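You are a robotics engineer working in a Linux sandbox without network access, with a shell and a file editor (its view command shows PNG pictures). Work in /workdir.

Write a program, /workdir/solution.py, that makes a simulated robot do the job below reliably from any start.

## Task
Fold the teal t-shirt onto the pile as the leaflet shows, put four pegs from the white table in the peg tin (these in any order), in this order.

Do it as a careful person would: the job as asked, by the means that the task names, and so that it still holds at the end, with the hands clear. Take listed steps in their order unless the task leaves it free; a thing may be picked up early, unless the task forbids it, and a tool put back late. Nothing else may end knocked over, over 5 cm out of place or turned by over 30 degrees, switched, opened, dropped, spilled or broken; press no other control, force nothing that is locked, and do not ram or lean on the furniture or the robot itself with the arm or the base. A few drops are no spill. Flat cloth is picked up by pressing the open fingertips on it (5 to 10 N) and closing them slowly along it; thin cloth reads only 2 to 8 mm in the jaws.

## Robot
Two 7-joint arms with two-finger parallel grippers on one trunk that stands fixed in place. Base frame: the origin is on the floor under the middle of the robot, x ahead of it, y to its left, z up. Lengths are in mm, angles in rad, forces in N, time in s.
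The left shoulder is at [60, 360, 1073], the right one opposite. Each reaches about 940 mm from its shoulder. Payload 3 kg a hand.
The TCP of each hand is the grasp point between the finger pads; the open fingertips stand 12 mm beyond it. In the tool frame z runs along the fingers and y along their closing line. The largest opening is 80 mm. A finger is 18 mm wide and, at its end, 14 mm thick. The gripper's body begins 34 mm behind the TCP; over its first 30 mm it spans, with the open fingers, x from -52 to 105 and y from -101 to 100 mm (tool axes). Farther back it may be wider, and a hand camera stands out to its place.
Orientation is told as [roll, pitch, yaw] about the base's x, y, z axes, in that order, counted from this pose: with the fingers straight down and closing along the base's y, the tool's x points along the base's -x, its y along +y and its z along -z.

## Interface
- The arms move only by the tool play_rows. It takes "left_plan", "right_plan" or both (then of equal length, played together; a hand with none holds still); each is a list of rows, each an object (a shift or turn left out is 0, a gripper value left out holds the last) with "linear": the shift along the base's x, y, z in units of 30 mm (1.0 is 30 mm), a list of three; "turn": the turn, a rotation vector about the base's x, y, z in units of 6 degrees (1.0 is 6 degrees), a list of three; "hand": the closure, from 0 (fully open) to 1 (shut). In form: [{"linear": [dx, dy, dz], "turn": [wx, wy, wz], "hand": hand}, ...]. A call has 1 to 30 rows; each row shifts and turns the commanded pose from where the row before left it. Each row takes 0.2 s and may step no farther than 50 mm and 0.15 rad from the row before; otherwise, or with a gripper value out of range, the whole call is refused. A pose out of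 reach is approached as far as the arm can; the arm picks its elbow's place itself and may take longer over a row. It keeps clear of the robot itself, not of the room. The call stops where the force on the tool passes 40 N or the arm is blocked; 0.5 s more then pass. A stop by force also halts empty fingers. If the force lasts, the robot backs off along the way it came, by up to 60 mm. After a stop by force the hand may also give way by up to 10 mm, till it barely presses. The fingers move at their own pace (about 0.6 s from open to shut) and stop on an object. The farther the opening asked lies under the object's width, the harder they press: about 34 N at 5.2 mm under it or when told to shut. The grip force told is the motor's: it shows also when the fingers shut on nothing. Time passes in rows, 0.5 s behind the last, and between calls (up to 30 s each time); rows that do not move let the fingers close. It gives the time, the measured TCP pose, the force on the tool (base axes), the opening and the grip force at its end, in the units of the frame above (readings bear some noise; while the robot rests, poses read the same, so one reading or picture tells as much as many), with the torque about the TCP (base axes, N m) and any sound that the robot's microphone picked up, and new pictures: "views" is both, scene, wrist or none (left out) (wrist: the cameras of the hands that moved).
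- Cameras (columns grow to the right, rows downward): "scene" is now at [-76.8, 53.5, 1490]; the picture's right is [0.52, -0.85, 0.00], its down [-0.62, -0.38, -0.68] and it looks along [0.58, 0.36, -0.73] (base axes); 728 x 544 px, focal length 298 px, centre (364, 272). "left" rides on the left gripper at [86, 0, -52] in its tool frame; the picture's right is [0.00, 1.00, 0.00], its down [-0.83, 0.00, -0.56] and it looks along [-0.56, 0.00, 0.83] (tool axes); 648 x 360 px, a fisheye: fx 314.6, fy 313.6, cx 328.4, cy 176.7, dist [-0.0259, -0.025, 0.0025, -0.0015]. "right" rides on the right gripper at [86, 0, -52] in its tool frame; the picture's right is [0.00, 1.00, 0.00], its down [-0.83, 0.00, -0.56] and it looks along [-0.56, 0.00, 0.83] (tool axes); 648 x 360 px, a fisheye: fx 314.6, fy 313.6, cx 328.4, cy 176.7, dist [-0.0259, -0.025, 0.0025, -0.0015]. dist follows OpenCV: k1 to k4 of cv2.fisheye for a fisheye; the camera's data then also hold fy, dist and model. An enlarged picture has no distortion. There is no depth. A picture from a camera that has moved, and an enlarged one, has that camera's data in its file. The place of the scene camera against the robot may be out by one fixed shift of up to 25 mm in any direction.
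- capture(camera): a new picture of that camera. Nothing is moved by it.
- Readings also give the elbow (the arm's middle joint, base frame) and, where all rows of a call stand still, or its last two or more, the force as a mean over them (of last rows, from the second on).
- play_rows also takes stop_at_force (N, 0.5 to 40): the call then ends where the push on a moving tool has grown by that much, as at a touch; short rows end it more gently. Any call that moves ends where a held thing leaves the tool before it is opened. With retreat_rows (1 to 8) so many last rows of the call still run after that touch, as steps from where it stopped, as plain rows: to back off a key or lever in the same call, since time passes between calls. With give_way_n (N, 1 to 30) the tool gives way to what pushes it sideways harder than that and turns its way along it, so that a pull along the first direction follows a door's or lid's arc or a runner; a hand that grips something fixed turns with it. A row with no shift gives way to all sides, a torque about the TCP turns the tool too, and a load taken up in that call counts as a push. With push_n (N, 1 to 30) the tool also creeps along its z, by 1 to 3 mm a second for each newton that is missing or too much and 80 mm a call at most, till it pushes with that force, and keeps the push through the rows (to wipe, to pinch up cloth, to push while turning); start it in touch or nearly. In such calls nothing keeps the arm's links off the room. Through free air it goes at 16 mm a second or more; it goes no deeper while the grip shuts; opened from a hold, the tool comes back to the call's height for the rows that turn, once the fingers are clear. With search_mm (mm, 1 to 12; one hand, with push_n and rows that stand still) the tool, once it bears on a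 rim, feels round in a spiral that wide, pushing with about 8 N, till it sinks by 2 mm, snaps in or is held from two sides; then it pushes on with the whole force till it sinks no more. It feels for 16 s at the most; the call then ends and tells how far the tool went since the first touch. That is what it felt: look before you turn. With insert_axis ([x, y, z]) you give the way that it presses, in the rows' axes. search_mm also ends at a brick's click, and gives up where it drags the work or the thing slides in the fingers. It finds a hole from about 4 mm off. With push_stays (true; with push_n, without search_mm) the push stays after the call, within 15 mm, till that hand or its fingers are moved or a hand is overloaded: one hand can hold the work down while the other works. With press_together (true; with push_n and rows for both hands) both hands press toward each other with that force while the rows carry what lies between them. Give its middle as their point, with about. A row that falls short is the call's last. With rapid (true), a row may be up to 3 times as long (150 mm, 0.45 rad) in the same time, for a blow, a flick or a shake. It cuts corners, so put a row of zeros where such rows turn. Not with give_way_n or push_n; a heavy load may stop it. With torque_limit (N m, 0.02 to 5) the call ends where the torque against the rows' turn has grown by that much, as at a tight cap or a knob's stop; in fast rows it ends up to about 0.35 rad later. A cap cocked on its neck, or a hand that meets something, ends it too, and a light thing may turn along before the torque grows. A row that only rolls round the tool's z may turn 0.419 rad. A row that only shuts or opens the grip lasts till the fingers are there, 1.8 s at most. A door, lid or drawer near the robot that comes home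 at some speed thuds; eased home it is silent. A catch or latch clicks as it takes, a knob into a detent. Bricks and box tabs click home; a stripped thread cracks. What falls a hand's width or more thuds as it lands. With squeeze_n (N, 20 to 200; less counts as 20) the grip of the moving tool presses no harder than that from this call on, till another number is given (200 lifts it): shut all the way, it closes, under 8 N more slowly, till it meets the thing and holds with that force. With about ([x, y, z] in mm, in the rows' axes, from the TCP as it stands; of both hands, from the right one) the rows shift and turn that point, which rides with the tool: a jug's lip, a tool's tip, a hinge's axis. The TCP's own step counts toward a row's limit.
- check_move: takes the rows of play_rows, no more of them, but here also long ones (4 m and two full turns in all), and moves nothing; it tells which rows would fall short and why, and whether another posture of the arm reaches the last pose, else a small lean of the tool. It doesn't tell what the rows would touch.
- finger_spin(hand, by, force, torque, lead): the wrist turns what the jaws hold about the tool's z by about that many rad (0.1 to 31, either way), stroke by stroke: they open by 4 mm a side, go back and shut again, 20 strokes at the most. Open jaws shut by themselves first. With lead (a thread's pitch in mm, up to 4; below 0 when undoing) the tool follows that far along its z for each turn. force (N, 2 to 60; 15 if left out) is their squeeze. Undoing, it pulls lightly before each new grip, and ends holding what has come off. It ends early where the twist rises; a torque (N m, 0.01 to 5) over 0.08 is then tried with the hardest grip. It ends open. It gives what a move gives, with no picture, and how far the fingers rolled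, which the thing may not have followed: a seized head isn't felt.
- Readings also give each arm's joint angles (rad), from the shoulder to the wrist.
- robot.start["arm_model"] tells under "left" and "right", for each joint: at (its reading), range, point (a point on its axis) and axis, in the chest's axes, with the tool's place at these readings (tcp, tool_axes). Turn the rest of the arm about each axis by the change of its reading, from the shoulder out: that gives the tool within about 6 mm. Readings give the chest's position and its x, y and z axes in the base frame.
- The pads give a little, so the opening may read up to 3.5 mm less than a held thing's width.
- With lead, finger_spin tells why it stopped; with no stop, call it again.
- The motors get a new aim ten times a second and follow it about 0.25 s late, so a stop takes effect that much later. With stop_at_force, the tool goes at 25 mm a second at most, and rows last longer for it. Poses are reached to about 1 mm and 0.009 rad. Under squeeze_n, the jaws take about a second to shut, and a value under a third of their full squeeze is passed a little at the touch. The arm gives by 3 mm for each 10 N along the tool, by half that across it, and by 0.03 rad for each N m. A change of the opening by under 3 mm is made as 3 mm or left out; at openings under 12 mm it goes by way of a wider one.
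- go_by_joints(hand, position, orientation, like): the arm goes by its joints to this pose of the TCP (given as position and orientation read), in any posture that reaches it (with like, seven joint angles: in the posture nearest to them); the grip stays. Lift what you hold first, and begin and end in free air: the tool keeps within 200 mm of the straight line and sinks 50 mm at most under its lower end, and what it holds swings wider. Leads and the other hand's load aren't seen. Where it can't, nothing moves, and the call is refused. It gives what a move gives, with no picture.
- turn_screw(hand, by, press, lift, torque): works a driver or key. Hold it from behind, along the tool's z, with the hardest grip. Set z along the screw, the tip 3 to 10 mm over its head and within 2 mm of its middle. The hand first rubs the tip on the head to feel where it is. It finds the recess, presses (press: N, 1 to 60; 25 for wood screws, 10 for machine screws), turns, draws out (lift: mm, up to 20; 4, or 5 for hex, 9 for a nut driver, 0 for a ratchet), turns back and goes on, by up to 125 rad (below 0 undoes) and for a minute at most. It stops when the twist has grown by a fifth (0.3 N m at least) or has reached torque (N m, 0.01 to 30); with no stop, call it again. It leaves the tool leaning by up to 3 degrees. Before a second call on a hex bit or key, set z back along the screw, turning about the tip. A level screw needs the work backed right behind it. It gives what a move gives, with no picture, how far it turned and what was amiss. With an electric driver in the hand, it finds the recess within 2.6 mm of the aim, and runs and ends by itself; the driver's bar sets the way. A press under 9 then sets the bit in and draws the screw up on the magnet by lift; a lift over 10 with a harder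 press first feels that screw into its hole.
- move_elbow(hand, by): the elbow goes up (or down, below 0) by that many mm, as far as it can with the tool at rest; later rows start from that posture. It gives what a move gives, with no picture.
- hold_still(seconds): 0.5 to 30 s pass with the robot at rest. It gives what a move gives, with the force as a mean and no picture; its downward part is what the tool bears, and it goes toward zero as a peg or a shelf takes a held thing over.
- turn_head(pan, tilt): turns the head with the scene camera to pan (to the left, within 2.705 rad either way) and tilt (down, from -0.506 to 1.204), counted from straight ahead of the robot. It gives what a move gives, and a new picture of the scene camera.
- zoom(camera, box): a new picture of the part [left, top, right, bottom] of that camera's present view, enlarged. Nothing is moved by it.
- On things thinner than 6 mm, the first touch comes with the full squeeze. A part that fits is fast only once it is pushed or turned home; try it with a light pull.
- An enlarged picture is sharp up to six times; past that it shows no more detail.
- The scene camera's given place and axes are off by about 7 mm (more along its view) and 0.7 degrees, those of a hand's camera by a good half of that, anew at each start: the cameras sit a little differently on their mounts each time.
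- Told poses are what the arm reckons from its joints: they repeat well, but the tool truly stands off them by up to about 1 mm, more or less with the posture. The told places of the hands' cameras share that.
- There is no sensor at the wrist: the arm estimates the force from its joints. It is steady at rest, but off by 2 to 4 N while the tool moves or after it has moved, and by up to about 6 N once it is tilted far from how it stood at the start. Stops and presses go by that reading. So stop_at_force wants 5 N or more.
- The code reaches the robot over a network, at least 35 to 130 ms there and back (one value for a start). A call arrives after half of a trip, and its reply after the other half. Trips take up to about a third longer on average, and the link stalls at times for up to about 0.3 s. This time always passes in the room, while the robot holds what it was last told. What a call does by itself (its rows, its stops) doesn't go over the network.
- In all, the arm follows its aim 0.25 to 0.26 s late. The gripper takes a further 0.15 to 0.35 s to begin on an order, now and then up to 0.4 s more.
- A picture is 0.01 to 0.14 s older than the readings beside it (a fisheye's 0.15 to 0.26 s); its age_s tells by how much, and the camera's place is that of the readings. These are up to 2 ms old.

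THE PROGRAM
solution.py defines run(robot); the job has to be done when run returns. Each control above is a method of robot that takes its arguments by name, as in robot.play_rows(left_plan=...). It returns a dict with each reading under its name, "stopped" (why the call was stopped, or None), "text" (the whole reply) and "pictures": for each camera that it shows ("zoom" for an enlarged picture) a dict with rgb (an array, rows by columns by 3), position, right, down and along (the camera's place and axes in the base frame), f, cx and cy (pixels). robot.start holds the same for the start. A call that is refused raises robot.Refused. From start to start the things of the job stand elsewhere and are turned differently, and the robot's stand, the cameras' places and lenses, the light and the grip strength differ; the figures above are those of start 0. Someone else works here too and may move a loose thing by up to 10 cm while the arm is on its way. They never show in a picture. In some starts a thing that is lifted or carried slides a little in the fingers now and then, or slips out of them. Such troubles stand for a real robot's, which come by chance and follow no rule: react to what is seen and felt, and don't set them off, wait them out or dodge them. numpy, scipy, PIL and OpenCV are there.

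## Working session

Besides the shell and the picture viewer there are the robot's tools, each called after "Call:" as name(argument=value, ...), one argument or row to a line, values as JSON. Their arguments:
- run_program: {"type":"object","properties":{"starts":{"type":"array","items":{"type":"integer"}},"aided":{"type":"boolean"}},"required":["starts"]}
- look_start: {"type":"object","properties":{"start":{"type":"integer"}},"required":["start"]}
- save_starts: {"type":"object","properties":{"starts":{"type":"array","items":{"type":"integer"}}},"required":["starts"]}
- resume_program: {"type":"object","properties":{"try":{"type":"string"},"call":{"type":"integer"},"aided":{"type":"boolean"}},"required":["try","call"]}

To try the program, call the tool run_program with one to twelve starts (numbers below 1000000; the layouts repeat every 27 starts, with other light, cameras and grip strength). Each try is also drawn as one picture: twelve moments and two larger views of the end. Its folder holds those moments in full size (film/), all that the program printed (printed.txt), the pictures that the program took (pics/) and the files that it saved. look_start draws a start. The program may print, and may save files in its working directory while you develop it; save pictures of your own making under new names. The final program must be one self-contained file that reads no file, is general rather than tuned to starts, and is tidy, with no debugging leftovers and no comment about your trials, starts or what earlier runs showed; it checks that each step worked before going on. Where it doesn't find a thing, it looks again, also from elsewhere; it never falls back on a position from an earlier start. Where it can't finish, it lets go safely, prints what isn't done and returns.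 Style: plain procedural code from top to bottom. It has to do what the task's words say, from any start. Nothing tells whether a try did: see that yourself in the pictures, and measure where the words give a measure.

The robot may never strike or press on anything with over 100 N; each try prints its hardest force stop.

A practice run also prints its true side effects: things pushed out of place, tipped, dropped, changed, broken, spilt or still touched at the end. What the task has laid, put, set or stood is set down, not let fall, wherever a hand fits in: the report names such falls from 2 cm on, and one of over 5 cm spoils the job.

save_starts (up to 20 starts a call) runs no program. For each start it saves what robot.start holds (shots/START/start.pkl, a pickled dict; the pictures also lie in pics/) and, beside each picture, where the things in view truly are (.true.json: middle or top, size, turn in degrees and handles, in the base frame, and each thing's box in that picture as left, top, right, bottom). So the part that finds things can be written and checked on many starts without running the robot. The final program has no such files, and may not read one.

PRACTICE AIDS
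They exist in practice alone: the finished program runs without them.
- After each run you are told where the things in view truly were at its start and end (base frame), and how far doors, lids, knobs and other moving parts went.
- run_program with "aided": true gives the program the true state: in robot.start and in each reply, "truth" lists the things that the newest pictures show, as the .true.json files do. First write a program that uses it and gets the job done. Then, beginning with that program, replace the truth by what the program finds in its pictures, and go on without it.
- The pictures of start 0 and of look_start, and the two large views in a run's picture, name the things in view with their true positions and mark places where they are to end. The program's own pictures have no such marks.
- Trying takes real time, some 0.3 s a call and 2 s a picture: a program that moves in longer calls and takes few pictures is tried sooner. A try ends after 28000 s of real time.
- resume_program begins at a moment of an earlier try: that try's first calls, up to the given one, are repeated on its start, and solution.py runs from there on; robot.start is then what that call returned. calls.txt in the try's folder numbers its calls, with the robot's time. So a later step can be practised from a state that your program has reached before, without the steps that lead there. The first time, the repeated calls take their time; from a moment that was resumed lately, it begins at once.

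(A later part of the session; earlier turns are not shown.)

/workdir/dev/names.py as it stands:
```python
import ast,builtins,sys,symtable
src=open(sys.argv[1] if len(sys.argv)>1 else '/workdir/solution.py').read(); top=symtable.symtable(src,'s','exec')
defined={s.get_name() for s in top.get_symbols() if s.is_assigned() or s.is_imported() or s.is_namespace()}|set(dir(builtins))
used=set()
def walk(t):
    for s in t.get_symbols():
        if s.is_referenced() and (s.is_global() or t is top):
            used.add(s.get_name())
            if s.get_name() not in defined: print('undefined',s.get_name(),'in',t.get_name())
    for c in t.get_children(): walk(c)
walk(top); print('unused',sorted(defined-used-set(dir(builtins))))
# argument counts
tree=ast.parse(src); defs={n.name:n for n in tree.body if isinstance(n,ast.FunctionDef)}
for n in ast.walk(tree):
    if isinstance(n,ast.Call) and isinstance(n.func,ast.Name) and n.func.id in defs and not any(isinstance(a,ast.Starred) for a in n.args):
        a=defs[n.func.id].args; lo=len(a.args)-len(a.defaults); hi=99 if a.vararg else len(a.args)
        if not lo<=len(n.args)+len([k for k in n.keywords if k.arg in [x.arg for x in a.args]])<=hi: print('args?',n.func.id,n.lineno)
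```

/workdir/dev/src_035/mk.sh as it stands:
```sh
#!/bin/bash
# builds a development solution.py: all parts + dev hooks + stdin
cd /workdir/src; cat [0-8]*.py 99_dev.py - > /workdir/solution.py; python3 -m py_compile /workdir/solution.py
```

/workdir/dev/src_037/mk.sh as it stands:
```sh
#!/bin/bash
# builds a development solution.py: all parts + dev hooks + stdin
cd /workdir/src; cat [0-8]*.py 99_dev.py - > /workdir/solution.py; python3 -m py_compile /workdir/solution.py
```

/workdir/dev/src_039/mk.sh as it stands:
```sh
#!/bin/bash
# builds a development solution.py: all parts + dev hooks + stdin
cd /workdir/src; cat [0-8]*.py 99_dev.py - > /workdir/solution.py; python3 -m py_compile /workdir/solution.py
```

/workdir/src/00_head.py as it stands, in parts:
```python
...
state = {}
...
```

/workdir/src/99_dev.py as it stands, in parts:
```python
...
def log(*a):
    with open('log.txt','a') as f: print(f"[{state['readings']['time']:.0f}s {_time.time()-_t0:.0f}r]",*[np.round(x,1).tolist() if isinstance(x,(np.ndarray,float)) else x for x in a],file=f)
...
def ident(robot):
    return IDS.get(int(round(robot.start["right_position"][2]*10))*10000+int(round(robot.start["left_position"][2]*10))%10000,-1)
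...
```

```bash
cd /workdir/src; cat 70_shirt.py 75_spread.py
```

```text
# ---------------------------------------------------------------- seeing the shirt

def shirt_mask(picture, z=TABLE + 3):
    """The part of the table's map that the shirt covers; what hangs over the edge is counted as if it lay flat."""
    over = np.maximum(0, (state["edge"] - MAP) @ state["inward"] - 10) * (picture["camera"] == "scene")
    seen = colours(picture, MAP + 0.6 * over[..., None] * state["inward"], z - 0.85 * over)
    teal = opened(seen["teal"] & ~state["leaflet"] & ~on_table(MAP, 620), 1)
    flower = gap_to(closed(opened(seen["cream"], 2) & on_table(MAP) & (gap_to(teal) < 40), 14)) < 6
    parts = blobs(closed(teal | flower, 1), 300)
    parts = [part for part in parts if np.count_nonzero(part & teal) > 0.5 * np.count_nonzero(part)]
    state["peg_gap"] = gap_to(opened(seen["brown"], 1) & usable(MAP) & (gap_to(flower) > 10))
    state["flower"] = flower
    return ndimage.binary_fill_holes(parts[0]) if parts else np.zeros_like(teal)


def look_at_shirt(hands=HANDS):
    """The shirt's mask from the scene camera, with these hands out of the way; else it is sought from above."""
    park(*hands)
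    rough = MAP[shirt_mask(photo("scene"))]
    if not len(rough) and hands == HANDS:
        rough = np.concatenate([MAP[shirt_mask(picture)] for picture in views_from_above()])
    if len(rough):
        mask = shirt_mask(scene_photo((rough.min(0) + rough.max(0)) / 2, np.ptp(rough, axis=0).max() / 2 + 50))
        if mask.any():
            return mask
    raise GiveUp("the shirt is not in view")


def laid(shape, points):
    """Where points of the shirt's pattern lie for a shape: [x, y, collar's direction]."""
    return shape[:2] + (np.asarray(points, float) - [225, 0]) @ [heading(shape[2]), heading(shape[2] + 90)]


def fit_flat(mask):
    """The flat shape with its collar toward the robot that holds the mask, and the share of it that is bare."""
    middle = MAP[mask].mean(0)
    xy = grid(middle, 330, 2)
    seen, top = on_map(mask, xy), on_table(xy, -10)

    def misfit(shape):
        corners = ((xy[0, 0] - laid(shape, SHIRT))[:, ::-1] * 8).astype(np.int32)
        pattern = cv2.fillPoly(np.zeros(seen.shape, np.uint8), [corners], 1, shift=4) > 0
        return np.sum(top * ((pattern & ~seen) + 2 * (seen & ~pattern))) / np.count_nonzero(pattern)

    start = np.r_[middle, 180]
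    fit = minimize(misfit, start, method="Nelder-Mead", options={"initial_simplex": start + np.eye(4, 3) * 8})
    return fit.x, fit.fun


def straight_hem(mask):
    """The corners, each with its outward direction, of the nearest square end that is as wide as the hem."""
    outline = max(cv2.findContours(opened(mask, 3).astype(np.uint8), cv2.RETR_EXTERNAL, cv2.CHAIN_APPROX_NONE)[0], key=len)
    columns, rows = cv2.approxPolyDP(outline, 6 / MAP_STEP, True)[:, 0].T
    inside = [(along, depth) for along in range(-125, 126, 25) for depth in (18, 50, 90)]
    outside = [(along, -26) for along in range(-150, 151, 25)] + [(along, depth) for along in (-185, 185) for depth in (0, 45, 90)]
    found = []
    for a in MAP[rows, columns]:
        for b in MAP[rows, columns]:
            axes = np.array([unit(b - a), leftward(unit(b - a))])
            if (275 < distance(a, b) < 335 and on_map(mask, (a + b) / 2 + inside @ axes).all()
                    and not on_map(mask, (a + b) / 2 + outside @ axes).any()):
                found.append((a[0] + b[0] - 4 * distance(a, b), [(a, unit([-1, -1] @ axes)), (b, unit([1, -1] @ axes))]))
    return min(found, key=lambda end: end[0])[1] if found else None


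def in_pattern(shape, mask):
    """The mask's points counted from the flat shape's hem toward its collar, and from its middle line."""
    return (MAP[mask] - shape[:2]) @ np.array([heading(shape[2]), heading(shape[2] + 90)]).T + [225, 0]


def best_bite(hand, mask, near, outward, yaw, window, inset):
    """The place near a corner, farthest in its outward direction, at which both fingertips come down on cloth."""
    xy = grid(near, window, 2.0).reshape(-1, 2)
    fits = (np.linalg.norm(xy - near, axis=1) < window) & (on_map(state["peg_gap"], xy) > 32) & on_table(xy, 12)
    fits &= in_reach(hand, xy, 280, 845) & ~within(xy, state["tin"], TIN, 28) & ~within(xy, state["pile"], PILE, 28)
    for offset in np.array([(0, 0), (1, 0), (-1, 0), (0, 1), (0, -1)]) * inset:
        fits &= on_map(mask, xy + offset @ [heading(yaw), heading(yaw + 90)])
    return xy[fits][np.argmax(xy[fits] @ outward)] if fits.any() else None


def flower_shows(x, y, z):
    """Whether the flower faces the robot on the shirt that hangs by its hem from this place."""
    patch = grid([z - 300, y], 70, 2.0)
    picture = scene_photo([x, y], 220, z - 280)
    seen = colours(picture, np.stack([np.full(patch.shape[:2], x), patch[..., 1]], -1), patch[..., 0])
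    return np.mean(seen["cream"] | seen["brown"] | seen["red"]) > 0.06


def free_tips(mask):
    """Of a shirt laid out by two corners: the tip that hung lowest and the corner farther from it, with their outward directions."""
    points = MAP[opened(mask, 4)]
    if len(points) * MAP_STEP ** 2 < 70000:
        return None
    held = np.array([points[np.argmax(points @ heading(way))] for way in (50, -50)])
    lengths = np.linalg.norm(points[:, None] - held, axis=2)
    tip = points[np.argmax(lengths.sum(1))]
    corner = max(held, key=lambda place: distance(place, tip))
    if not on_table(tip, -10):
        return None
    return [(tip, unit(unit(tip - held[0]) + unit(tip - held[1]))), (corner, unit(corner - points.mean(0)))]

# ---------------------------------------------------------------- taking hold of cloth

def holds_cloth(hand):
    return state["opening"][hand] == 0 and 0.8 < reading(hand, "opening") < 12


def pinch(bites, opening=28):
    """Press the open fingertips on the cloth at these poses, shut them and lift a little."""
    def above(height, jaws=np.nan):
        return {hand: [np.r_[pose[:2], pose[2] + height, pose[3:6], jaws]] for hand, pose in bites.items()}

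    bites = {hand: with_reach(hand, pose) for hand, pose in bites.items()}
    move({hand: above(70, opening)[hand] + above(32)[hand] for hand in bites})
    if move(above(0), step=6, stop_at_force=25):
        set_jaws(bites, 0, squeeze_n=200)
    move(above(15), step=15)
    return all(holds_cloth(hand) for hand in bites)


def let_go(*hands, opening=32):
    """Open the hands where they are and lift them."""
    set_jaws(hands, opening)
    move({hand: [raised(hand, 880)] for hand in hands}, step=35)


def take_corner(hand, corner, outward, yaw, inset=9, window=90):
    """Find a corner of the shirt again with the hand's camera, and pinch it that far inside its edge."""
    far, ahead = not reaches(hand, corner), unit(corner - SHOULDER[hand])
    yaw = easy_yaw(hand, corner, bearing(ahead) if far or on_map(state["leaflet_gap"], corner) < 45 < abs(wrap(yaw)) else yaw, 360)
    for again in range(3):
        move({hand: [raised(hand, 880), at(corner - 70 * far * ahead, 880, yaw, opening=28)]})
        corner = best_bite(hand, shirt_mask(photo(hand)), corner, outward, yaw, window, (11 + 4 * again, inset + 2 * again))
        if corner is None:
            return False
        if pinch({hand: at(corner, TABLE + TIP - min(again, 1), yaw)}, max(inset, 11) + 13 + 3 * again):
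            return True
        let_go(hand)
    return False


def take_pair(corners, inset):
    """Pinch two corners, each given with its outward direction: the left one with the left hand.
    A corner out of its hand's reach is only drawn nearer."""
    corners = dict(zip(HANDS, sorted(corners, key=lambda corner: -corner[0][1])))
    for hand, (corner, outward) in corners.items():
        if not reaches(hand, corner - 15 * outward, 22):
            nearer = HANDS[int(corner[1] < 0)]
            if take_corner(nearer, corner, outward, bearing(-outward), window=130):
                goal = state["hem"] + [-220, 120 * SIDE[hand]]
                move({nearer: [raised(nearer, 800), at(goal, 800), at(goal, 775)]}, step=30)
            return False
    first, second = sorted(HANDS, key=lambda hand: corners[hand][0][0])
    return take_in_turn(first, corners[first], second, corners[second], inset)


def take_in_turn(first, near, second, far, inset):
    """Pinch the nearer corner, draw it aside if it is in the other arm's way, and pinch the farther one."""
    line = near[0] - far[0]
    if not take_corner(first, *near, bearing(-line), inset):
        return False
    aside = 90 * SIDE[first] + np.clip(wrap(bearing(line) - 90 * SIDE[first]), -55, 55)
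    if abs(wrap(aside - bearing(line))) > 3:
        place = far[0] + (np.linalg.norm(line) - 30) * heading(aside)
        move({first: [at(place, TABLE + 45, easy_yaw(first, place, aside + 180, 360))]}, step=25)
    return take_corner(second, *far, aside, inset) and holds_cloth(first)


# ---------------------------------------------------------------- spreading the shirt

def choose_work_place():
    """Find where the spread shirt's hem can lie: clear of the other things, within reach of both hands,
    and so far out that the shoulders lie on the table."""
    things = within(MAP, state["tin"], TIN) | within(MAP, state["pile"], PILE, 8)
    state["clear"] = gap_to(things | (state["leaflet_gap"] < 8))
    options = [(edge_at(y) + depth, y) for depth in range(200, 451, 5) for y in range(-200, 201, 10)]
    options = np.array([place for place in options if both_reach(np.add(place, [-12, 0]), 10, 40)])
    if abs(bearing(state["inward"])) > 12 or not len(options):
        raise GiveUp("no part of the table is within reach of both hands")
    room, (x, y) = on_map(state["clear"], options[:, None] - SHIRT).min(1), options.T
    strain = np.maximum(0, np.hypot(x - 60, np.abs(y) + 300) - 805)
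    score = 3 * np.minimum(room, 18) + 0.2 * np.minimum(room, 45) + 0.5 * np.minimum(x - edge_at(y), 400) + 0.1 * x
    state["hem"] = options[np.argmax(score - 0.3 * strain - 0.04 * np.abs(y))]


def work_area():
    return (np.abs(MAP[..., 1] - state["hem"][1]) < 330) & (MAP[..., 0] < state["hem"][0] + 100)


def pair(x, z, width, way=90.0, y=None):
    """The two hands' poses on a line through the work place, the left hand toward that direction."""
    middle = np.array([x, state["hem"][1] if y is None else y])
    return {hand: at(middle + SIDE[hand] * width / 2 * heading(way), z, way - 90 - 90 * SIDE[hand]) for hand in HANDS}


def move_pair(waypoints, step):
    """Take both hands through these pairs of poses. Tells whether they got there and still hold the shirt."""
    arrived = move({hand: [poses[hand] for poses in waypoints] for hand in HANDS}, step)
    return arrived and all(holds_cloth(hand) for hand in HANDS)


def trail(hand):
    """Lift the shirt clear of the table by one hand, and lay it out in a line toward that hand's side."""
    side, y = SIDE[hand], state["hem"][1]
    lanes = edge_at(y) + np.arange(150, 40, -10)
    line = np.stack([np.zeros(12), np.linspace(y - 260, y + 260, 12)], -1)
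    x = max(lanes, key=lambda lane: min(90, on_map(state["clear"], line + [lane, 0]).min()))
    start = pose_now(hand)
    move({hand: [raised(hand, 1000), at((start[:2] + [x, y]) / 2, 1300, -90 * side)]}, step=40)
    other = HANDS[hand == "left"]
    if holds_cloth(hand):
        move({hand: [at([x, y + 330 * side], 1300)]}, step=35)
        clear_pegs(work_area(), [other])
        move({hand: [at([x, y - 230 * side], 1300), at([x, y + 270 * side], 815)]}, step=35)
    return holds_cloth(hand)


def take_ends(mask):
    """Get two ends of a crumpled shirt: a tip of it, and then the tip that trails farthest behind that one."""
    points = MAP[mask]
    hands = [hand for hand in HANDS if in_reach(hand, points.mean(0), 270, 740)]
    hand = hands[state["steps"].count("ends") // 3 % len(hands)] if hands else HANDS[int(points[:, 1].mean() < 0)]
    other = HANDS[hand == "left"]
    outward = heading((160 - 55 * (len(state["steps"]) - 1)) * SIDE[hand])
    tip = best_bite(hand, mask, points.mean(0), outward, bearing(-outward), 300, (11, 16))
    if tip is None or not take_corner(hand, tip, outward, bearing(-outward), 16) or not trail(hand):
        return False
    points = MAP[look_at_shirt([other]) & on_table(MAP) & in_reach(other, MAP, 280, 860)]
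    if not len(points):
        return False
    offsets = points - pose_now(hand)[:2]
    farthest = np.argmax(np.linalg.norm(offsets, axis=1))
    outward = unit(offsets[farthest])
    return take_corner(other, points[farthest], outward, bearing(-outward), 16) and holds_cloth(hand)


def hang(z, widest):
    """Lift the shirt by both hands and draw it taut between them. Gives their distance, or None if it is lost."""
    width = min(distance(pose_now("left"), pose_now("right")) - 10, widest)
    x = edge_at(state["hem"][1]) + 120
    if not move_pair([{hand: raised(hand, 800) for hand in HANDS}, pair(x + 40, 950, width), pair(x, z, width)], 35):
        return None
    slack = reading("right", "ft_force")[1] - reading("left", "ft_force")[1]
    while width < widest:
        width = min(width + 20, widest)
        if not move_pair([pair(x, z, width)], 10):
            return None
        if reading("right", "ft_force")[1] - reading("left", "ft_force")[1] > slack + 8:
            return width - 15
    return width


def lay(length, width):
    """Draw the hanging shirt over the table's edge, so that it comes to lie flat, and let it go."""
    edge, (x, y) = edge_at(state["hem"][1]), state["hem"]
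    last = width
    while last > 290 and on_map(state["clear"], [[x, y + last / 2], [x, y - last / 2]]).min() < 25:
        last -= 10
    top = TABLE + length
    held = move_pair([pair(edge - 35, top + 10, width), pair(edge - 40, top - 140, width), pair(edge + 15, top - 190, width),
                      pair(edge + 0.38 * (x - edge), (top + TABLE) / 2 - 35, width), pair(x - 140, 870, width),
                      pair(x - 25, 803, last), pair(x - 15, 785, last)], 25)
    if held:
        let_go(*HANDS)
    return held


def swap_hands(width):
    """Lay the hem down pointing away from the robot and take it again the other way round."""
    edge = edge_at(state["hem"][1])
    length = min(width, 775 - edge - 45)
    x, way = min(edge + 200, 775 - length / 2), 75 + length / 3
    y = next(y for y in np.arange(state["hem"][1] + 150, -400, -10) if reaches("right", [x + length / 2, y], 18))
    if not move_pair([pair(x, 1250, length, way - 40, y - 300), pair(x, 900, length, way - 20, y - 130),
                      pair(x, 775, length, way, y)], 30):
        return False
    near, far = (pose_now(hand)[:2] + [0, 15] for hand in HANDS)
    let_go(*HANDS)
    park(*HANDS)
    return take_in_turn("right", (near, heading(way - 45)), "left", (far, heading(way - 135)), HEM_BITE)


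def spread_by_hem():
    """With both hem corners in the hands, lay the shirt face down with its collar toward the robot."""
    width = hang(1200, 315)
    if width and flower_shows(*(pose_now("left")[:3] + pose_now("right")[:3]) / 2):
        width = hang(1200, 315) if swap_hands(width) else None
    return bool(width) and lay(450, width)


def put_down():
    """Lower whatever the hands still hold onto the work place and let it go."""
    for hand in HANDS:
        if holds_cloth(hand) and "hem" in state:
            place = [edge_at(state["hem"][1]) + 180, state["hem"][1] + 150 * SIDE[hand]]
            move({hand: [at(place, max(pose_now(hand)[2], 820)), at(place, 820)]}, step=35)
        if state["opening"][hand] == 0:
            let_go(hand)
        park(hand)


def spread():
    """Take the next step toward an open shirt, but no step three times running.
    Tells whether the shirt has been laid out by its hem."""
    mask, steps = look_at_shirt(), state["steps"]
    hem = straight_hem(mask) if steps[-2:] != ["hem"] * 2 else None
    tips = free_tips(mask) if not hem and steps[-2:] != ["tips"] * 2 else None
    steps.append("hem" if hem else "tips" if tips else "ends")
    note(mask, 0, steps[-1], pts=[c[0] + [i, j] for c in hem or tips or [] for i in (-3, 0, 3) for j in (-3, 0, 3)])
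    if hem:
        if take_pair(hem, HEM_BITE) and spread_by_hem():
            return True
    elif take_pair(tips, 9) if tips else take_ends(mask):
        width = hang(1100, 520)
        if width:
            lay(335, width)
    put_down()
    return False
```

```bash
cd /workdir/src; cat 80_fold.py 85_stack.py 89_run.py 99_dev.py
```

```text
# ---------------------------------------------------------------- smoothing and folding the shirt

def on_side(shape, hand, points):
    """Where points of the pattern lie on that hand's side of the flat shirt."""
    return laid(shape, np.array(points) * [1, -SIDE[hand]])


def brush_sleeve(hand, shape):
    """Hold the shirt down with the other hand and brush a sleeve outward with the open fingertips."""
    other = HANDS[hand == "left"]
    start, end = on_side(shape, hand, [(330, 110), (275, 275)])
    hold, way = on_side(shape, other, (290, 90)), bearing(end - start)
    yaws = easy_yaw(hand, start, way + 180, 360), -90 * SIDE[other]
    ways = {hand: [at(start, z, yaws[0], opening=50) for z in (860, TABLE + 40, TABLE + 18)],
            other: [at(hold, z, yaws[1], opening=50) for z in (860, TABLE + 30, TABLE + TIP + 1)]}
    move({name: [raised(name, 860)] + poses[:2] for name, poses in ways.items()})
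    move({name: poses[2:] for name, poses in ways.items()}, step=8)
    move({hand: [at(end, TABLE + 18)]}, step=15)
    move({name: [raised(name, 860)] for name in HANDS})


def brush_hem(shape):
    """Brush the hem outward with both hands, in case a strip of it lies folded back."""
    def over(hand, along, z):
        end = on_side(shape, hand, (-15, 124))
        far = not reaches(hand, end)
        yaw = bearing(end - SHOULDER[hand]) if far else wrap(shape[2] - 180)
        return at(on_side(shape, hand, (along, 124)), TABLE + z + 3 * far, yaw, opening=52)

    move({hand: [raised(hand, 860), over(hand, 75, 120), over(hand, 75, 40), over(hand, 65, 20)] for hand in HANDS})
    move({hand: [over(hand, along, 20) for along in (35, 10, -15)] for hand in HANDS}, step=12)
    move({hand: [raised(hand, 860)] for hand in HANDS})


def smooth():
    """Brush the hem and the sleeves flat. Gives the shirt's shape if it then lies open and face down."""
    for attempt in range(4):
        mask = look_at_shirt()
        shape, bare = fit_flat(mask)
        sleeve = [(265, 190), (290, 205), (315, 225), (335, 225), (350, 200)]
        rolled = [hand for hand in HANDS if not on_map(mask, on_side(shape, hand, sleeve)).all()]
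        note(mask, shape, 100 * bare, ''.join(h[0] for h in rolled), hemline(shape, mask))
        if bare > 0.17 or np.count_nonzero(state["flower"] & mask) > 500:
            return None
        if attempt == 0 and bare > 0.045:
            brush_hem(shape)
        elif rolled and attempt < 3:
            for hand in rolled:
                brush_sleeve(hand, shape)
        else:
            body = laid(shape, [(along, across) for along in (18, 120, 240) for across in (-140, 0, 140)])
            return shape if bare < 0.1 and on_map(mask, body).all() else None


def arc(start, end, height, count=8):
    """Poses that carry a flap over from one pose to another."""
    poses = []
    for angle in np.linspace(0, np.pi, count + 1)[1:]:
        pose = start + (end - start) * (1 - np.cos(angle)) / 2
        pose[2] += height * np.sin(angle)
        poses.append(pose)
    return poses


def turn_in(hand, shape, point, outward, short, drop):
    """Take the corner of the shirt near a point of the pattern and lay it over the side's fold line."""
    corner, farther = on_side(shape, hand, [point, np.add(point, outward)])
    across = heading(shape[2] - 90 * SIDE[hand])
    if not take_corner(hand, corner, unit(farther - corner), shape[2] - 180, 10, 110):
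        return False
    start = pose_now(hand)
    reach, along = (start[:2] - shape[:2]) @ across, (start[:2] - shape[:2]) @ heading(shape[2]) + 225
    end = at(on_side(shape, hand, (along if 18 < along < 120 else point[0], 180 - reach + short)), TABLE + drop, start[3], opening=0)
    log('flap', reach - 90, along)
    held = move({hand: arc(start, end, 0.6 * (reach - 90))}, step=20) and holds_cloth(hand)
    set_jaws([hand], 26)
    move({hand: [at(end[:2] - 15 * across, end[2] + 25), at(end, 880)]}, step=25)
    return held


def side_lines(shape, mask):
    """How far the shirt reaches from its middle line to the right hand's side and to the left, from hem to shoulder."""
    points = in_pattern(shape, mask)
    bands = [points[np.abs(points[:, 0] - along) < 15, 1] for along in range(30, 400, 30)]
    return {hand: np.array([(-SIDE[hand] * band).max(initial=0) for band in bands]) for hand in HANDS}


def fold_sides(shape):
    """Fold the wearer's left side and sleeve in, then the right. Tells whether an even strip is left."""
    for hand in ("right", "left"):
        hem, sleeve = ((12, 145), (-0.6, 1), 8, 32), ((330, 225), (0.4, 1), 2, 40)
        turn_in(hand, shape, *hem)
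        for attempt in range(4):
            mask = look_at_shirt()
            lines = side_lines(shape, mask)
            note(mask, shape, lines[hand][::2].astype(int))
            if attempt == 3 or lines[hand].max() < 115:
                break
            turn_in(hand, shape, *(sleeve if lines[hand][7:].max() > 150 else hem))
        if lines[hand].max() > 125:
            return False
    width = lines["left"] + lines["right"]
    log('width', width.astype(int))
    return 145 < width.min() and width.max() < 204


def close_pair(middle, z, way, lean=0.0, apart=12.0, gap=PAIR_GAP):
    """Poses for both hands side by side, leaning forward by that angle, and apart to clear each other."""
    return {hand: at(middle + SIDE[hand] * gap / 2 * heading(way + 90), z, way - 90 * SIDE[hand],
                     lean * heading(way) - apart * SIDE[hand] * heading(way + 90)) for hand in HANDS}


def end_of(mask, way, aside=55):
    """The middle of the folded shirt's end that faces this way, with its edge read that far to either side."""
    axes = np.array([heading(way), heading(way + 90)])
    points = MAP[mask] @ axes.T
    across = np.percentile(points[np.abs(points[:, 0] - points[:, 0].max() + 50) < 20, 1], [0.5, 99.5]).mean()
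    ends = [points[np.abs(points[:, 1] - across - offset) < 6, 0].max(initial=-np.inf) for offset in (-aside, aside)]
    return np.array([max(min(ends), points[:, 0].max() - 30), across]) @ axes


def bring_together(place, way):
    """Bring both hands over a place, ready to go down side by side."""
    move({hand: [raised(hand, 900), pose] for hand, pose in close_pair(place, 900, way, gap=240).items()})
    move({hand: [pose] for hand, pose in close_pair(place, 850, way).items()}, step=15)


def slide_shirt(place, way, z, shift):
    """Press the open fingertips of both hands on the shirt and slide it over the table."""
    def over(share, height):
        poses = close_pair(place + share * np.asarray(shift), z + height, way)
        return {hand: [np.r_[pose[:6], 32]] for hand, pose in poses.items()}

    bring_together(place, way)
    move(over(0, 30), step=30)
    if move(over(0, 0), step=6, stop_at_force=25):
        move(over(1, 0), step=10)
    move({hand: [raised(hand, 880)] for hand in HANDS}, step=30)


def take_end(bites, way, opening):
    """Pinch an end of the folded shirt with both hands side by side, in the first of these pairs of poses that gives a hold."""
    for poses in bites:
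        bring_together((poses["left"][:2] + poses["right"][:2]) / 2, way)
        if pinch(poses, opening):
            return True
        let_go(*HANDS, opening=opening)
    return False


def draw_within_reach(way):
    """Slide the strip toward the robot till both hands can pinch its hem upright, clear of the leaflet. Gives the hem's middle."""
    def free(place):
        sides = place + np.outer([-90, 90], heading(way + 90))
        return both_reach(place - 16 * heading(way), PAIR_GAP / 2, 5) and on_map(state["leaflet_gap"], sides).min() > 42

    for _ in range(3):
        hem = end_of(look_at_shirt(), way)
        too_far = next((back for back in range(0, 200, 5) if free(hem - back * heading(way))), 200)
        if too_far == 0:
            break
        log('slide back', too_far, hem)
        place = hem - (hem[0] - edge_at(hem[1]) - too_far - 50) * heading(way)
        slide_shirt(place, way, TABLE + 16, -(too_far + 8) * heading(way))
    return hem


def fold_hem(way):
    """Fold the hem up to the collar, first lifting it high enough to draw the collar well onto the table."""
    along, hem = heading(way), draw_within_reach(way)
    if not take_end([close_pair(hem - depth * along, TABLE + 14, way) for depth in (16, 24, 30)], way, 28):
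        return False
    overhang = edge_at(hem[1]) - (hem - 444 * along)[0]
    height = np.clip(85 + overhang / 0.85, 70, 260)
    if not move_pair([close_pair(hem, TABLE + z, way, 15) for z in (60, height)], 25):
        return False
    mask = shirt_mask(scene_photo(hem - 260 * along, 240))
    collar = end_of(mask, way + 180) if mask.any() else hem - 444 * along
    note(mask, 0, overhang, collar[0] - edge_at(collar[1]), pts=[collar])
    starts, ends = close_pair(collar + 428 * along, TABLE + 29, way), close_pair(collar + state['v']['land'] * along, TABLE + 50, way, 20)
    arcs = [dict(zip(HANDS, poses)) for poses in zip(*(arc(starts[hand], ends[hand], 135, 10) for hand in HANDS))]
    held = move_pair([poses for poses in arcs if (hem - poses["left"][:2]) @ along > 40], 25)
    let_go(*HANDS, opening=34)
    mask = look_at_shirt()
    points = MAP[mask] @ np.array([along, leftward(along)]).T
    length, width = np.ptp(np.percentile(points, [1, 99], axis=0), axis=0)
    note(mask, 0, length, width, MAP[mask][:, 0].min() - edge_at(hem[1]))
    return held and 195 < length < 255 and 150 < width < 205


def fold():
    """Spread the shirt and fold it, afresh if a step goes wrong. Gives the direction from its collar to its fold."""
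    for _ in range(state['v']['spreads']):
        clear_pegs(work_area() | pile_area())
        shape = smooth() if spread() else None
        if shape is not None and fold_sides(shape) and fold_hem(wrap(shape[2] - 180)):
            return wrap(shape[2] - 180)
        put_down()
    raise GiveUp("it would not lie flat for folding")


# ---------------------------------------------------------------- laying the folded shirt on the pile

def on_pile(along, across=0.0):
    return state["pile"]["middle"] + along * heading(state["pile"]["angle"]) + across * heading(state["pile"]["angle"] + 90)


def bring_pile(way):
    """Slide the pile to where both hands reach over it, and the folded shirt aside if it is in the way."""
    for _ in range(3):
        middle = MAP[look_at_shirt()].mean(0)
        place, angle, aside = dock_for(middle)
        log('dock', place, angle, aside)
        if not aside:
            break
        slide_shirt(middle, way, TABLE + 20, [0, aside + 10])
    return slide_pile(place, angle, 15) < 35


def turn_onto_pile(way):
    """Lift the folded shirt by its collar end and draw it over the pile's near edge, so that it lies there collar up."""
    def on_table_at(along, z, lean=0):
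        return {hand: close_pair(end + (along + edges[hand]) * heading(way), TABLE + z, way, lean)[hand] for hand in HANDS}

    def over_pile(along, z, lean=0, gap=PAIR_GAP):
        return {hand: close_pair(on_pile(along - edges[hand] + np.mean([*edges.values()])), PILE_TOP + z,
                                 state["pile"]["angle"], lean, 17, gap)[hand] for hand in HANDS}

    v = state['v']
    mask = look_at_shirt()
    end = end_of(mask, way + 180, PAIR_GAP / 2)
    points = (MAP[mask] - end) @ np.array([heading(way), heading(way + 90)]).T
    edges = {hand: max(-15, points[np.abs(points[:, 1] - 75 * SIDE[hand]) < 3, 0].min(initial=12)) for hand in HANDS}
    log('edges', edges, 'length', points[:, 0].max())
    note(np.zeros(1, bool), 0, pts=[end + (edges[h] + d) * heading(way) + SIDE[h] * 70 * heading(way + 90) for h in HANDS for d in (23 - 27, 23 + 27)], centre=end + [100, 0], half=170)
    if not take_end([on_table_at(depth, 15, 5) for depth in (23, 27, 31)], way, 54):
        return False
    lift = [on_table_at(along, z) for along, z in ((35, 70), (85, 190), (110, 300))]
    if not move_pair(lift + [over_pile(-150, 255)], 35):
        return False
    hanging()
    if not move_pair([over_pile(-150, 155), over_pile(-100, 135), over_pile(-20, 95), over_pile(v['last'], 42, -12)], 30):
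        return False
    set_jaws(HANDS, 54)
    move({hand: [over_pile(v['last'] + along, z)[hand] for along, z in ((0, v['brush']), (50, v['brush']), (80, 55))] for hand in HANDS}, step=10)
    move({hand: [over_pile(v['last'] + 80, z, 0, 240)[hand] for z in (130, 220)] for hand in HANDS}, step=30)
    park(*HANDS)
    return True


def look_over_pile():
    """The places that the shirt and its flower cover, counted along and across the pile from its middle, and the share
    of the chest that is creased. The hand's camera looks from above two opposite corners, straight down every side."""
    pile, places = state["pile"], grid([0, 0], 200, 1.0)
    xy, chest = on_pile(places[..., :1], places[..., 1:]), np.all(np.abs(places - [32, 0]) < [40, 70], -1)
    (teal, light), creased = np.zeros((2, *chest.shape), bool), 0.0
    for sign in (-1, 1):
        corner = on_pile(*np.multiply(sign, PILE_REACH))
        yaw = easy_yaw("right", corner, pile["angle"] + 90 + 90 * sign, 360)
        move({"right": [raised("right", 1000), viewpoint(corner, PILE_TOP + 320, yaw)]})
        seen = colours(photo("right"), xy, PILE_TOP + 18)
        half = (sign * (places / PILE_REACH).sum(-1) >= 0) & on_table(xy, -25)
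        teal |= seen["teal"] & half
        light |= (seen["light"] > 1.35 * np.median(seen["light"][chest])) & half
        shade = np.log(cv2.GaussianBlur(seen["light"], (0, 0), 0.7))
        creased += np.mean(cv2.morphologyEx(shade, cv2.MORPH_BLACKHAT, np.ones((15, 1), np.uint8))[chest] > 0.2) / 2
        state.setdefault('views', {})[sign] = top_view(state['photo'], xy, PILE_TOP + 18) * half[..., None]
    park("right")
    teal = largest(opened(teal, 2))
    flower = largest(opened(light & ~teal & hull(np.argwhere(teal), teal.shape), 4))
    shirt = ndimage.binary_fill_holes(closed(teal | flower, 4))
    note_pile(shirt)
    return places[shirt], places[flower], creased


def misfit_on_pile():
    """How far the shirt is from the pile's size and edges and from being square and smooth, as a share of what is allowed."""
    points, flower, creased = look_over_pile()
    if len(points) < 20000 or len(flower) < 500:
        return np.inf
    sides = []
    for way in (0, 90, 180, 270):
        out, along = points @ heading(way), points @ heading(way + 90)
        sides.append([out[np.abs(along - place) < 3].max(initial=0) for place in np.linspace(*np.percentile(along, [6, 94]), 25)])
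    reach = np.percentile(sides, 85, axis=1)
    edges, bulges = reach - np.tile(PILE_REACH, 2), np.max(sides, axis=1) - reach
    askew = abs(flower[:, 1].mean() - points[:, 1].mean())
    bare = 1 - len(points) / np.prod(reach[:2] + reach[2:])
    log('ONPILE edges', edges, 'bulges', bulges, 'askew', askew, 'bare', 100 * bare, 'creased', 100 * creased)
    return max(np.abs(edges).max() / 19, np.abs(edges[:2] + edges[2:]).max() / 22, bulges.max() / 10, askew / 15, bare / 0.09, creased / 0.05)


def take_off_pile():
    """Carry whatever of the shirt lies on the pile back to the work place."""
    for _ in range(3):
        park(*HANDS)
        mask = shirt_mask(scene_photo(state["pile"]["middle"], 260, PILE_TOP), PILE_TOP + 12)
        points = MAP[opened(mask, 8) & within(MAP, state["pile"], PILE, -10)]
        state["loaded"] = len(points) > 0
        if not state["loaded"]:
            return
        place = points[np.argmin(np.linalg.norm(points - points.mean(0), axis=1))]
        move({"right": [at(place, 920, easy_yaw("right", place, 0))]})
        if pinch({"right": at(place, PILE_TOP + 16, pose_now("right")[3])}, 40):
            goal = [edge_at(state["hem"][1]) + 190, state["hem"][1] + 50]
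            move({"right": [raised("right", 1260), at(goal, 1260), at(goal, 830)]}, step=40)
        let_go("right")
    raise GiveUp("it could not be taken off the pile again")


def shirt_onto_pile():
    """Fold the shirt onto the pile and slide the pile back to its place; a shirt that does not lie true is folded afresh."""
    choose_work_place()
    home = state["home"]
    for allowed in state['v']['allowed']:
        way = fold()
        state["loaded"] = bring_pile(way) and turn_onto_pile(way)
        put_down()
        misfit = misfit_on_pile() if state["loaded"] else np.inf
        log('MISFIT', 100 * misfit)
        if misfit > allowed or not state["loaded"]:
            take_off_pile()
        if slide_pile(home["middle"], home["angle"], 20) > 40:
            raise GiveUp("the pile could not be slid back to its place")
        if state["loaded"]:
            break
    if misfit > 1.4:
        raise GiveUp("it does not lie true on the pile")


# ---------------------------------------------------------------- the job

def look_around():
    """Get to know the cameras, the table and the things on it."""
    calibrate()
    seen = survey()[0]
    state["pile"] = state["home"] = locate("pile", "yellow", find_pile, seen)
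    state["tin"] = locate("tin", "red", find_tin, seen)


def run(robot):
    state.clear()
    state.update(robot=robot, readings=dict(robot.start), opening=dict.fromkeys(HANDS, 80.0), white={}, steps=[], loaded=False,
                 mounts={camera: np.zeros(6) for camera in ("scene", *HANDS)})
    setup(robot)
    try:
        look_around()
    except (GiveUp, robot.Refused) as trouble:
        print("Neither the shirt nor the pegs are done: %s." % trouble)
        return
    for step, name in ((shirt_onto_pile, "The shirt is not folded onto the pile"), (pegs_into_tin, "The pegs are not all in the tin")):
        try:
            step()
        except (GiveUp, robot.Refused) as trouble:
            print("%s: %s." % (name, trouble))
            put_down()
        after(step)
    park(*HANDS)

import time as _time, pickle as _pickle
_t0=_time.time()
def log(*a):
    with open('log.txt','a') as f: print(f"[{state['readings']['time']:.0f}s {_time.time()-_t0:.0f}r]",*[np.round(x,1).tolist() if isinstance(x,(np.ndarray,float)) else x for x in a],file=f)
_call=call
def call(control,**a):
    r=_call(control,**a); state['n']=state.get('n',0)+1
    bad=[k for k in r if 'out of reach' in k]
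    if control in('play_rows',):
        hs=[h for h in HANDS if h+'_plan' in a]
        log('#%d'%state['n'],*[f"{h[0]} {np.round(pose_now(h)[:6]).astype(int).tolist()} F{r[h+'_ft_force']} o{r[h+'_opening']} g{r[h+'_grasp_force']}"+(" J%s"%np.round(r[h+'_joint angles'],1).tolist() if bad or abs(r[h+'_joint angles'][2])>0.6 else "") for h in hs],(r['stopped'] or '')[:110],*[k[:30]+str(r[k])[:150] for k in bad])
    return r
def truth(name):
    return [t for t in state['readings'].get('truth',[]) if t['name']==name]
_sp=scene_photo
def scene_photo(*a):
    state['last']=_sp(*a); return state['last']
def note(mask,*a,pts=None,z=743.,centre=None,half=330):
    t=truth('teal t-shirt'); t={k:t[0].get(k) for k in('own_corners','corners','neck','top_z')} if t else None
    state['k']=state.get('k',0)+1; log('NOTE',state['k'],*a,t)
    _pickle.dump(dict(mask=np.packbits(mask),a=a,t=t,edge=state['edge'],hem=state.get('hem'),n=state['n']),open('note%02d.pkl'%state['k'],'wb'))
    k=half/300; xy=grid([state['edge'][0]+220,state['hem'][1]] if centre is None else centre,half,k); im=top_view(state['last'],xy,z).copy()
    if pts is None and len(a) and np.shape(a[0])==(3,): pts=laid(a[0],SHIRT)
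    for q in ([] if pts is None else pts): cv2.circle(im,tuple(((xy[0,0]-q)/k)[::-1].astype(int).tolist()),1,(255,0,0),-1)
    cv2.putText(im,' '.join('%.2f'%x if isinstance(x,float) else str(x)[:22] for x in a[1:]),(2,30),0,0.9,(255,255,0),2)
    cv2.imwrite('note%02d.jpg'%state['k'],im[...,::-1])
def dump(name='state.pkl'):
    _pickle.dump({k:v for k,v in state.items() if k not in('robot','readings','last','photo','views')},open(name,'wb')); log('DUMP',name,state['n'])
IDS={109400642: 0, 104040621: 1, 107899949: 2, 107840547: 3, 104160389: 4, 102760661: 5, 106380316: 6, 103700939: 7, 107760340: 8, 101130925: 9, 101260904: 10, 102540187: 11, 102110407: 12, 109020159: 13, 108270344: 14, 107120305: 15, 101279964: 16, 109130986: 17, 107430252: 18, 105580085: 19, 103810908: 20, 106140023: 21, 106550617: 22, 106950227: 23, 104980164: 24, 100860626: 25, 100530762: 26}
def ident(robot):
    return IDS.get(int(round(robot.start["right_position"][2]*10))*10000+int(round(robot.start["left_position"][2]*10))%10000,-1)
def hemline(shape,mask):
    p=in_pattern(shape,mask); return np.array([p[np.abs(p[:,1]-v)<8,0].min(initial=99) for v in(-135,-70,0,70,135)]).astype(int)
_ph=photo
def photo(*a):
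    state['photo']=_ph(*a); return state['photo']
def note_pile(shirt):
    state['k']=state.get('k',0)+1; im=np.maximum(state['views'][1],state['views'][-1]).astype(np.uint8)
    scene_photo(state['pile']['middle'],170,790); t=truth('teal t-shirt'); y=truth('folded yellow t-shirt')
    ax=np.array([heading(state['pile']['angle']),heading(state['pile']['angle']+90)]).T
    rel=lambda P:[np.r_[(np.array(p[:2])-state['pile']['middle'])@ax,p[2]].round().astype(int).tolist() for p in P]
    if t: log('TRUE',state['k'],'corners',rel(t[0]['corners']),'own',rel(t[0]['own_corners']),'neck',rel([t[0]['neck']]),t[0]['top_z'],'yellow',rel([q['centre'] for q in y]),[round(wrap(q['yaw']+90-state['pile']['angle'],180)) for q in y])
    _pickle.dump(dict(shirt=np.packbits(shirt),t=t,y=y,pile=state['pile']),open('pile%02d.pkl'%state['k'],'wb'))
    cv2.rectangle(im,(105,86),(295,314),(255,0,0),1); cv2.imwrite('note%02d.jpg'%state['k'],im[30:-30,30:-30,::-1])
    note(np.zeros(1,bool),centre=state['pile']['middle'],half=170,z=795.)
def after(step):
    log('AFTER',step.__name__,'hem',state.get('hem'),'edge',state['edge'],'home',state['home']['middle'],state['home']['angle'],'pile',state['pile']['middle'],state['pile']['angle'])
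    if step is shirt_onto_pile and 'hem' in state:
        scene_photo(state['pile']['middle'],170,790); note(np.zeros(1,bool),centre=state['pile']['middle'],half=170,z=795.); dump()


def hanging():
    p=(pose_now('left')+pose_now('right'))/2; pic=scene_photo(p,190,p[2]-120); state['k']=state.get('k',0)+1
    t=truth('teal t-shirt'); log('HANG',state['k'],t[0]['own_corners'] if t else None)
    cv2.imwrite('note%02d.jpg'%state['k'],cv2.resize(pic['rgb'],(600,600))[...,::-1])
def snap(tag='',half=200,z=800.,centre=None):
    pic=scene_photo(state['pile']['middle'] if centre is None else centre,half,z); state['k']=state.get('k',0)+1
    t=truth('teal t-shirt'); ax=np.array([heading(state['pile']['angle']),heading(state['pile']['angle']+90)]).T
    rel=lambda P:[np.r_[(np.array(p[:2])-state['pile']['middle'])@ax,p[2]-782].round().astype(int).tolist() for p in P]
    if t: log('SNAP',state['k'],tag,'corners',rel(t[0]['corners']),'own',rel(t[0]['own_corners']),'neck',rel([t[0]['neck']]),t[0]['top_z']-782)
    im=pic['rgb']; im=cv2.resize(im,(600,600*im.shape[0]//im.shape[1])).copy(); cv2.putText(im,tag,(2,30),0,0.9,(255,255,0),2)
    cv2.imwrite('note%02d.jpg'%state['k'],im[...,::-1])
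```

```bash
cd /workdir/src; cat > /tmp/run_full.py <<'E'
def setup(robot):
    k=ident(robot)
    state['v']=dict(spreads=9,allowed=(np.inf,),land=48,last=53,brush=(36,33)[k%2]); log(k,state['v'])
def pegs_into_tin(): pass
E
./mk.sh < /tmp/run_full.py; cd ../dev; python3 names.py; cat f.sh notes.py pile.py
```

```text
unused ['run', 'snap']
f(){ sed -e 's/F\[\([^,]*\), \([^,]*\), \([^]]*\)\]/F\1,\2,\3/g; s/ g[0-9.]*//g; s/, /,/g; s/^\[\([0-9]*\)s [0-9]*r\]/\1/' /workdir/runs/$1/log.txt | cut -c1-${2:-170}; }
g(){ f $1 400 | sed -e "s/{'own.*//; s/ J\[[^]]*\]//g; s/the force on the tool passed its limit/FORCE/; s/stopped in row/row/; s/(the readings.*//; s/ F[-0-9.]*,[-0-9.]*,/ F/g; s/^[0-9]* #/#/" | awk "/NOTE $2 /,/NOTE $3 /" | grep -v '\[3[89][0-9],-\?[56][09][0-9],1[01]' | cut -c1-${4:-130}; }
from lib import *
from view import load
import os
def pic_before(d,n,kind='zoom'):
    fs=[f for f in sorted(glob.glob(d+'/pics/*.png')) if int(os.path.basename(f).split('_')[0])<=n and f.endswith(kind+'.png')]
    return fs
def calls_pics(d,kind):
    return sorted(glob.glob(d+'/pics/*_'+kind+'.png'),key=lambda f:int(os.path.basename(f).split('_')[0]))
def tile(nt,half,s):
    im=nt['view']; xy=nt['xy']; k=xy[2]
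    for name,pts,col in nt.get('marks',[]):
        for q in np.reshape(pts,(-1,2)): cv2.circle(im,tuple(((xy[:2]-q)/k)[::-1].astype(int).tolist()),1 if len(pts)>10 else 3,col,-1)
    return cv2.resize(im,(s,s),interpolation=cv2.INTER_AREA)
if __name__=='__main__':
    rows=[]; S=int(sys.argv[2]) if len(sys.argv)>2 else 300
    sel=eval('slice(%s)'%sys.argv[3]) if len(sys.argv)>3 else slice(None)
    for p in sys.argv[1].split(','):
      for d in sorted(glob.glob('/workdir/runs/'+p)):
        row=[]
        for f in sorted(glob.glob(d+'/note*.jpg'))[sel]:
            im=cv2.resize(cv2.imread(f)[...,::-1],(S,S),interpolation=cv2.INTER_AREA).copy(); cv2.putText(im,d.split('start')[-1]+':'+f[-6:-4],(2,S-6),0,0.5,(255,255,0),1); row.append(im)
        rows.append(row)
    n=int(sys.argv[4]) if len(sys.argv)>4 else 0
    if n: show([i for r in rows for i in r],n)
    else:
        n=max(map(len,rows)); show([i for r in rows for i in r+[np.zeros((S,S,3))]*(n-len(r))],n)
def pic(d,n):
    calls=[l.split() for l in open(d+'/calls.txt')]
    fs=sorted(glob.glob(d+'/pics/*.png'),key=lambda f:int(os.path.basename(f).split('_')[0]))[3:]
    f=fs[[int(c[0]) for c in calls if len(c)>3 and c[3] in('zoom','capture','turn_head')].index(n)]; k=f[:-4].split('_')[-1]
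    return dict(load(f),camera='scene' if k=='zoom' else k,file=f)
def restore(d,name='state.pkl'): state.update(pickle.load(open(d+'/'+name,'rb')))
from lib import *
S=int(sys.argv[2]); rows=[]
for p in sys.argv[1].split(','):
  for d in sorted(glob.glob('/workdir/runs/'+p),key=lambda d:(int(d.split('start')[-1])%3,d)):
    for f in sorted(glob.glob(d+'/pile*.pkl')):
        k=int(f[-6:-4]); ims=[]
        for j in (k-5,k-2,k-1,k,k+1):
            im=cv2.imread(d+'/note%02d.jpg'%j)[...,::-1]
            if j==k-5: im=im[40:560,170:430]
            if j==k-1: im=im[100:550,100:500]
            if j==k-2: im=im[60:540,90:510]
            im=cv2.resize(im,(S*im.shape[1]//im.shape[0],S),interpolation=cv2.INTER_AREA).copy(); cv2.putText(im,d.split('start')[-1]+':%d'%j,(2,S-6),0,0.5,(255,255,0),1); ims.append(im)
        rows.append(np.hstack(ims))
show(rows,int(sys.argv[3]) if len(sys.argv)>3 else 2)
```

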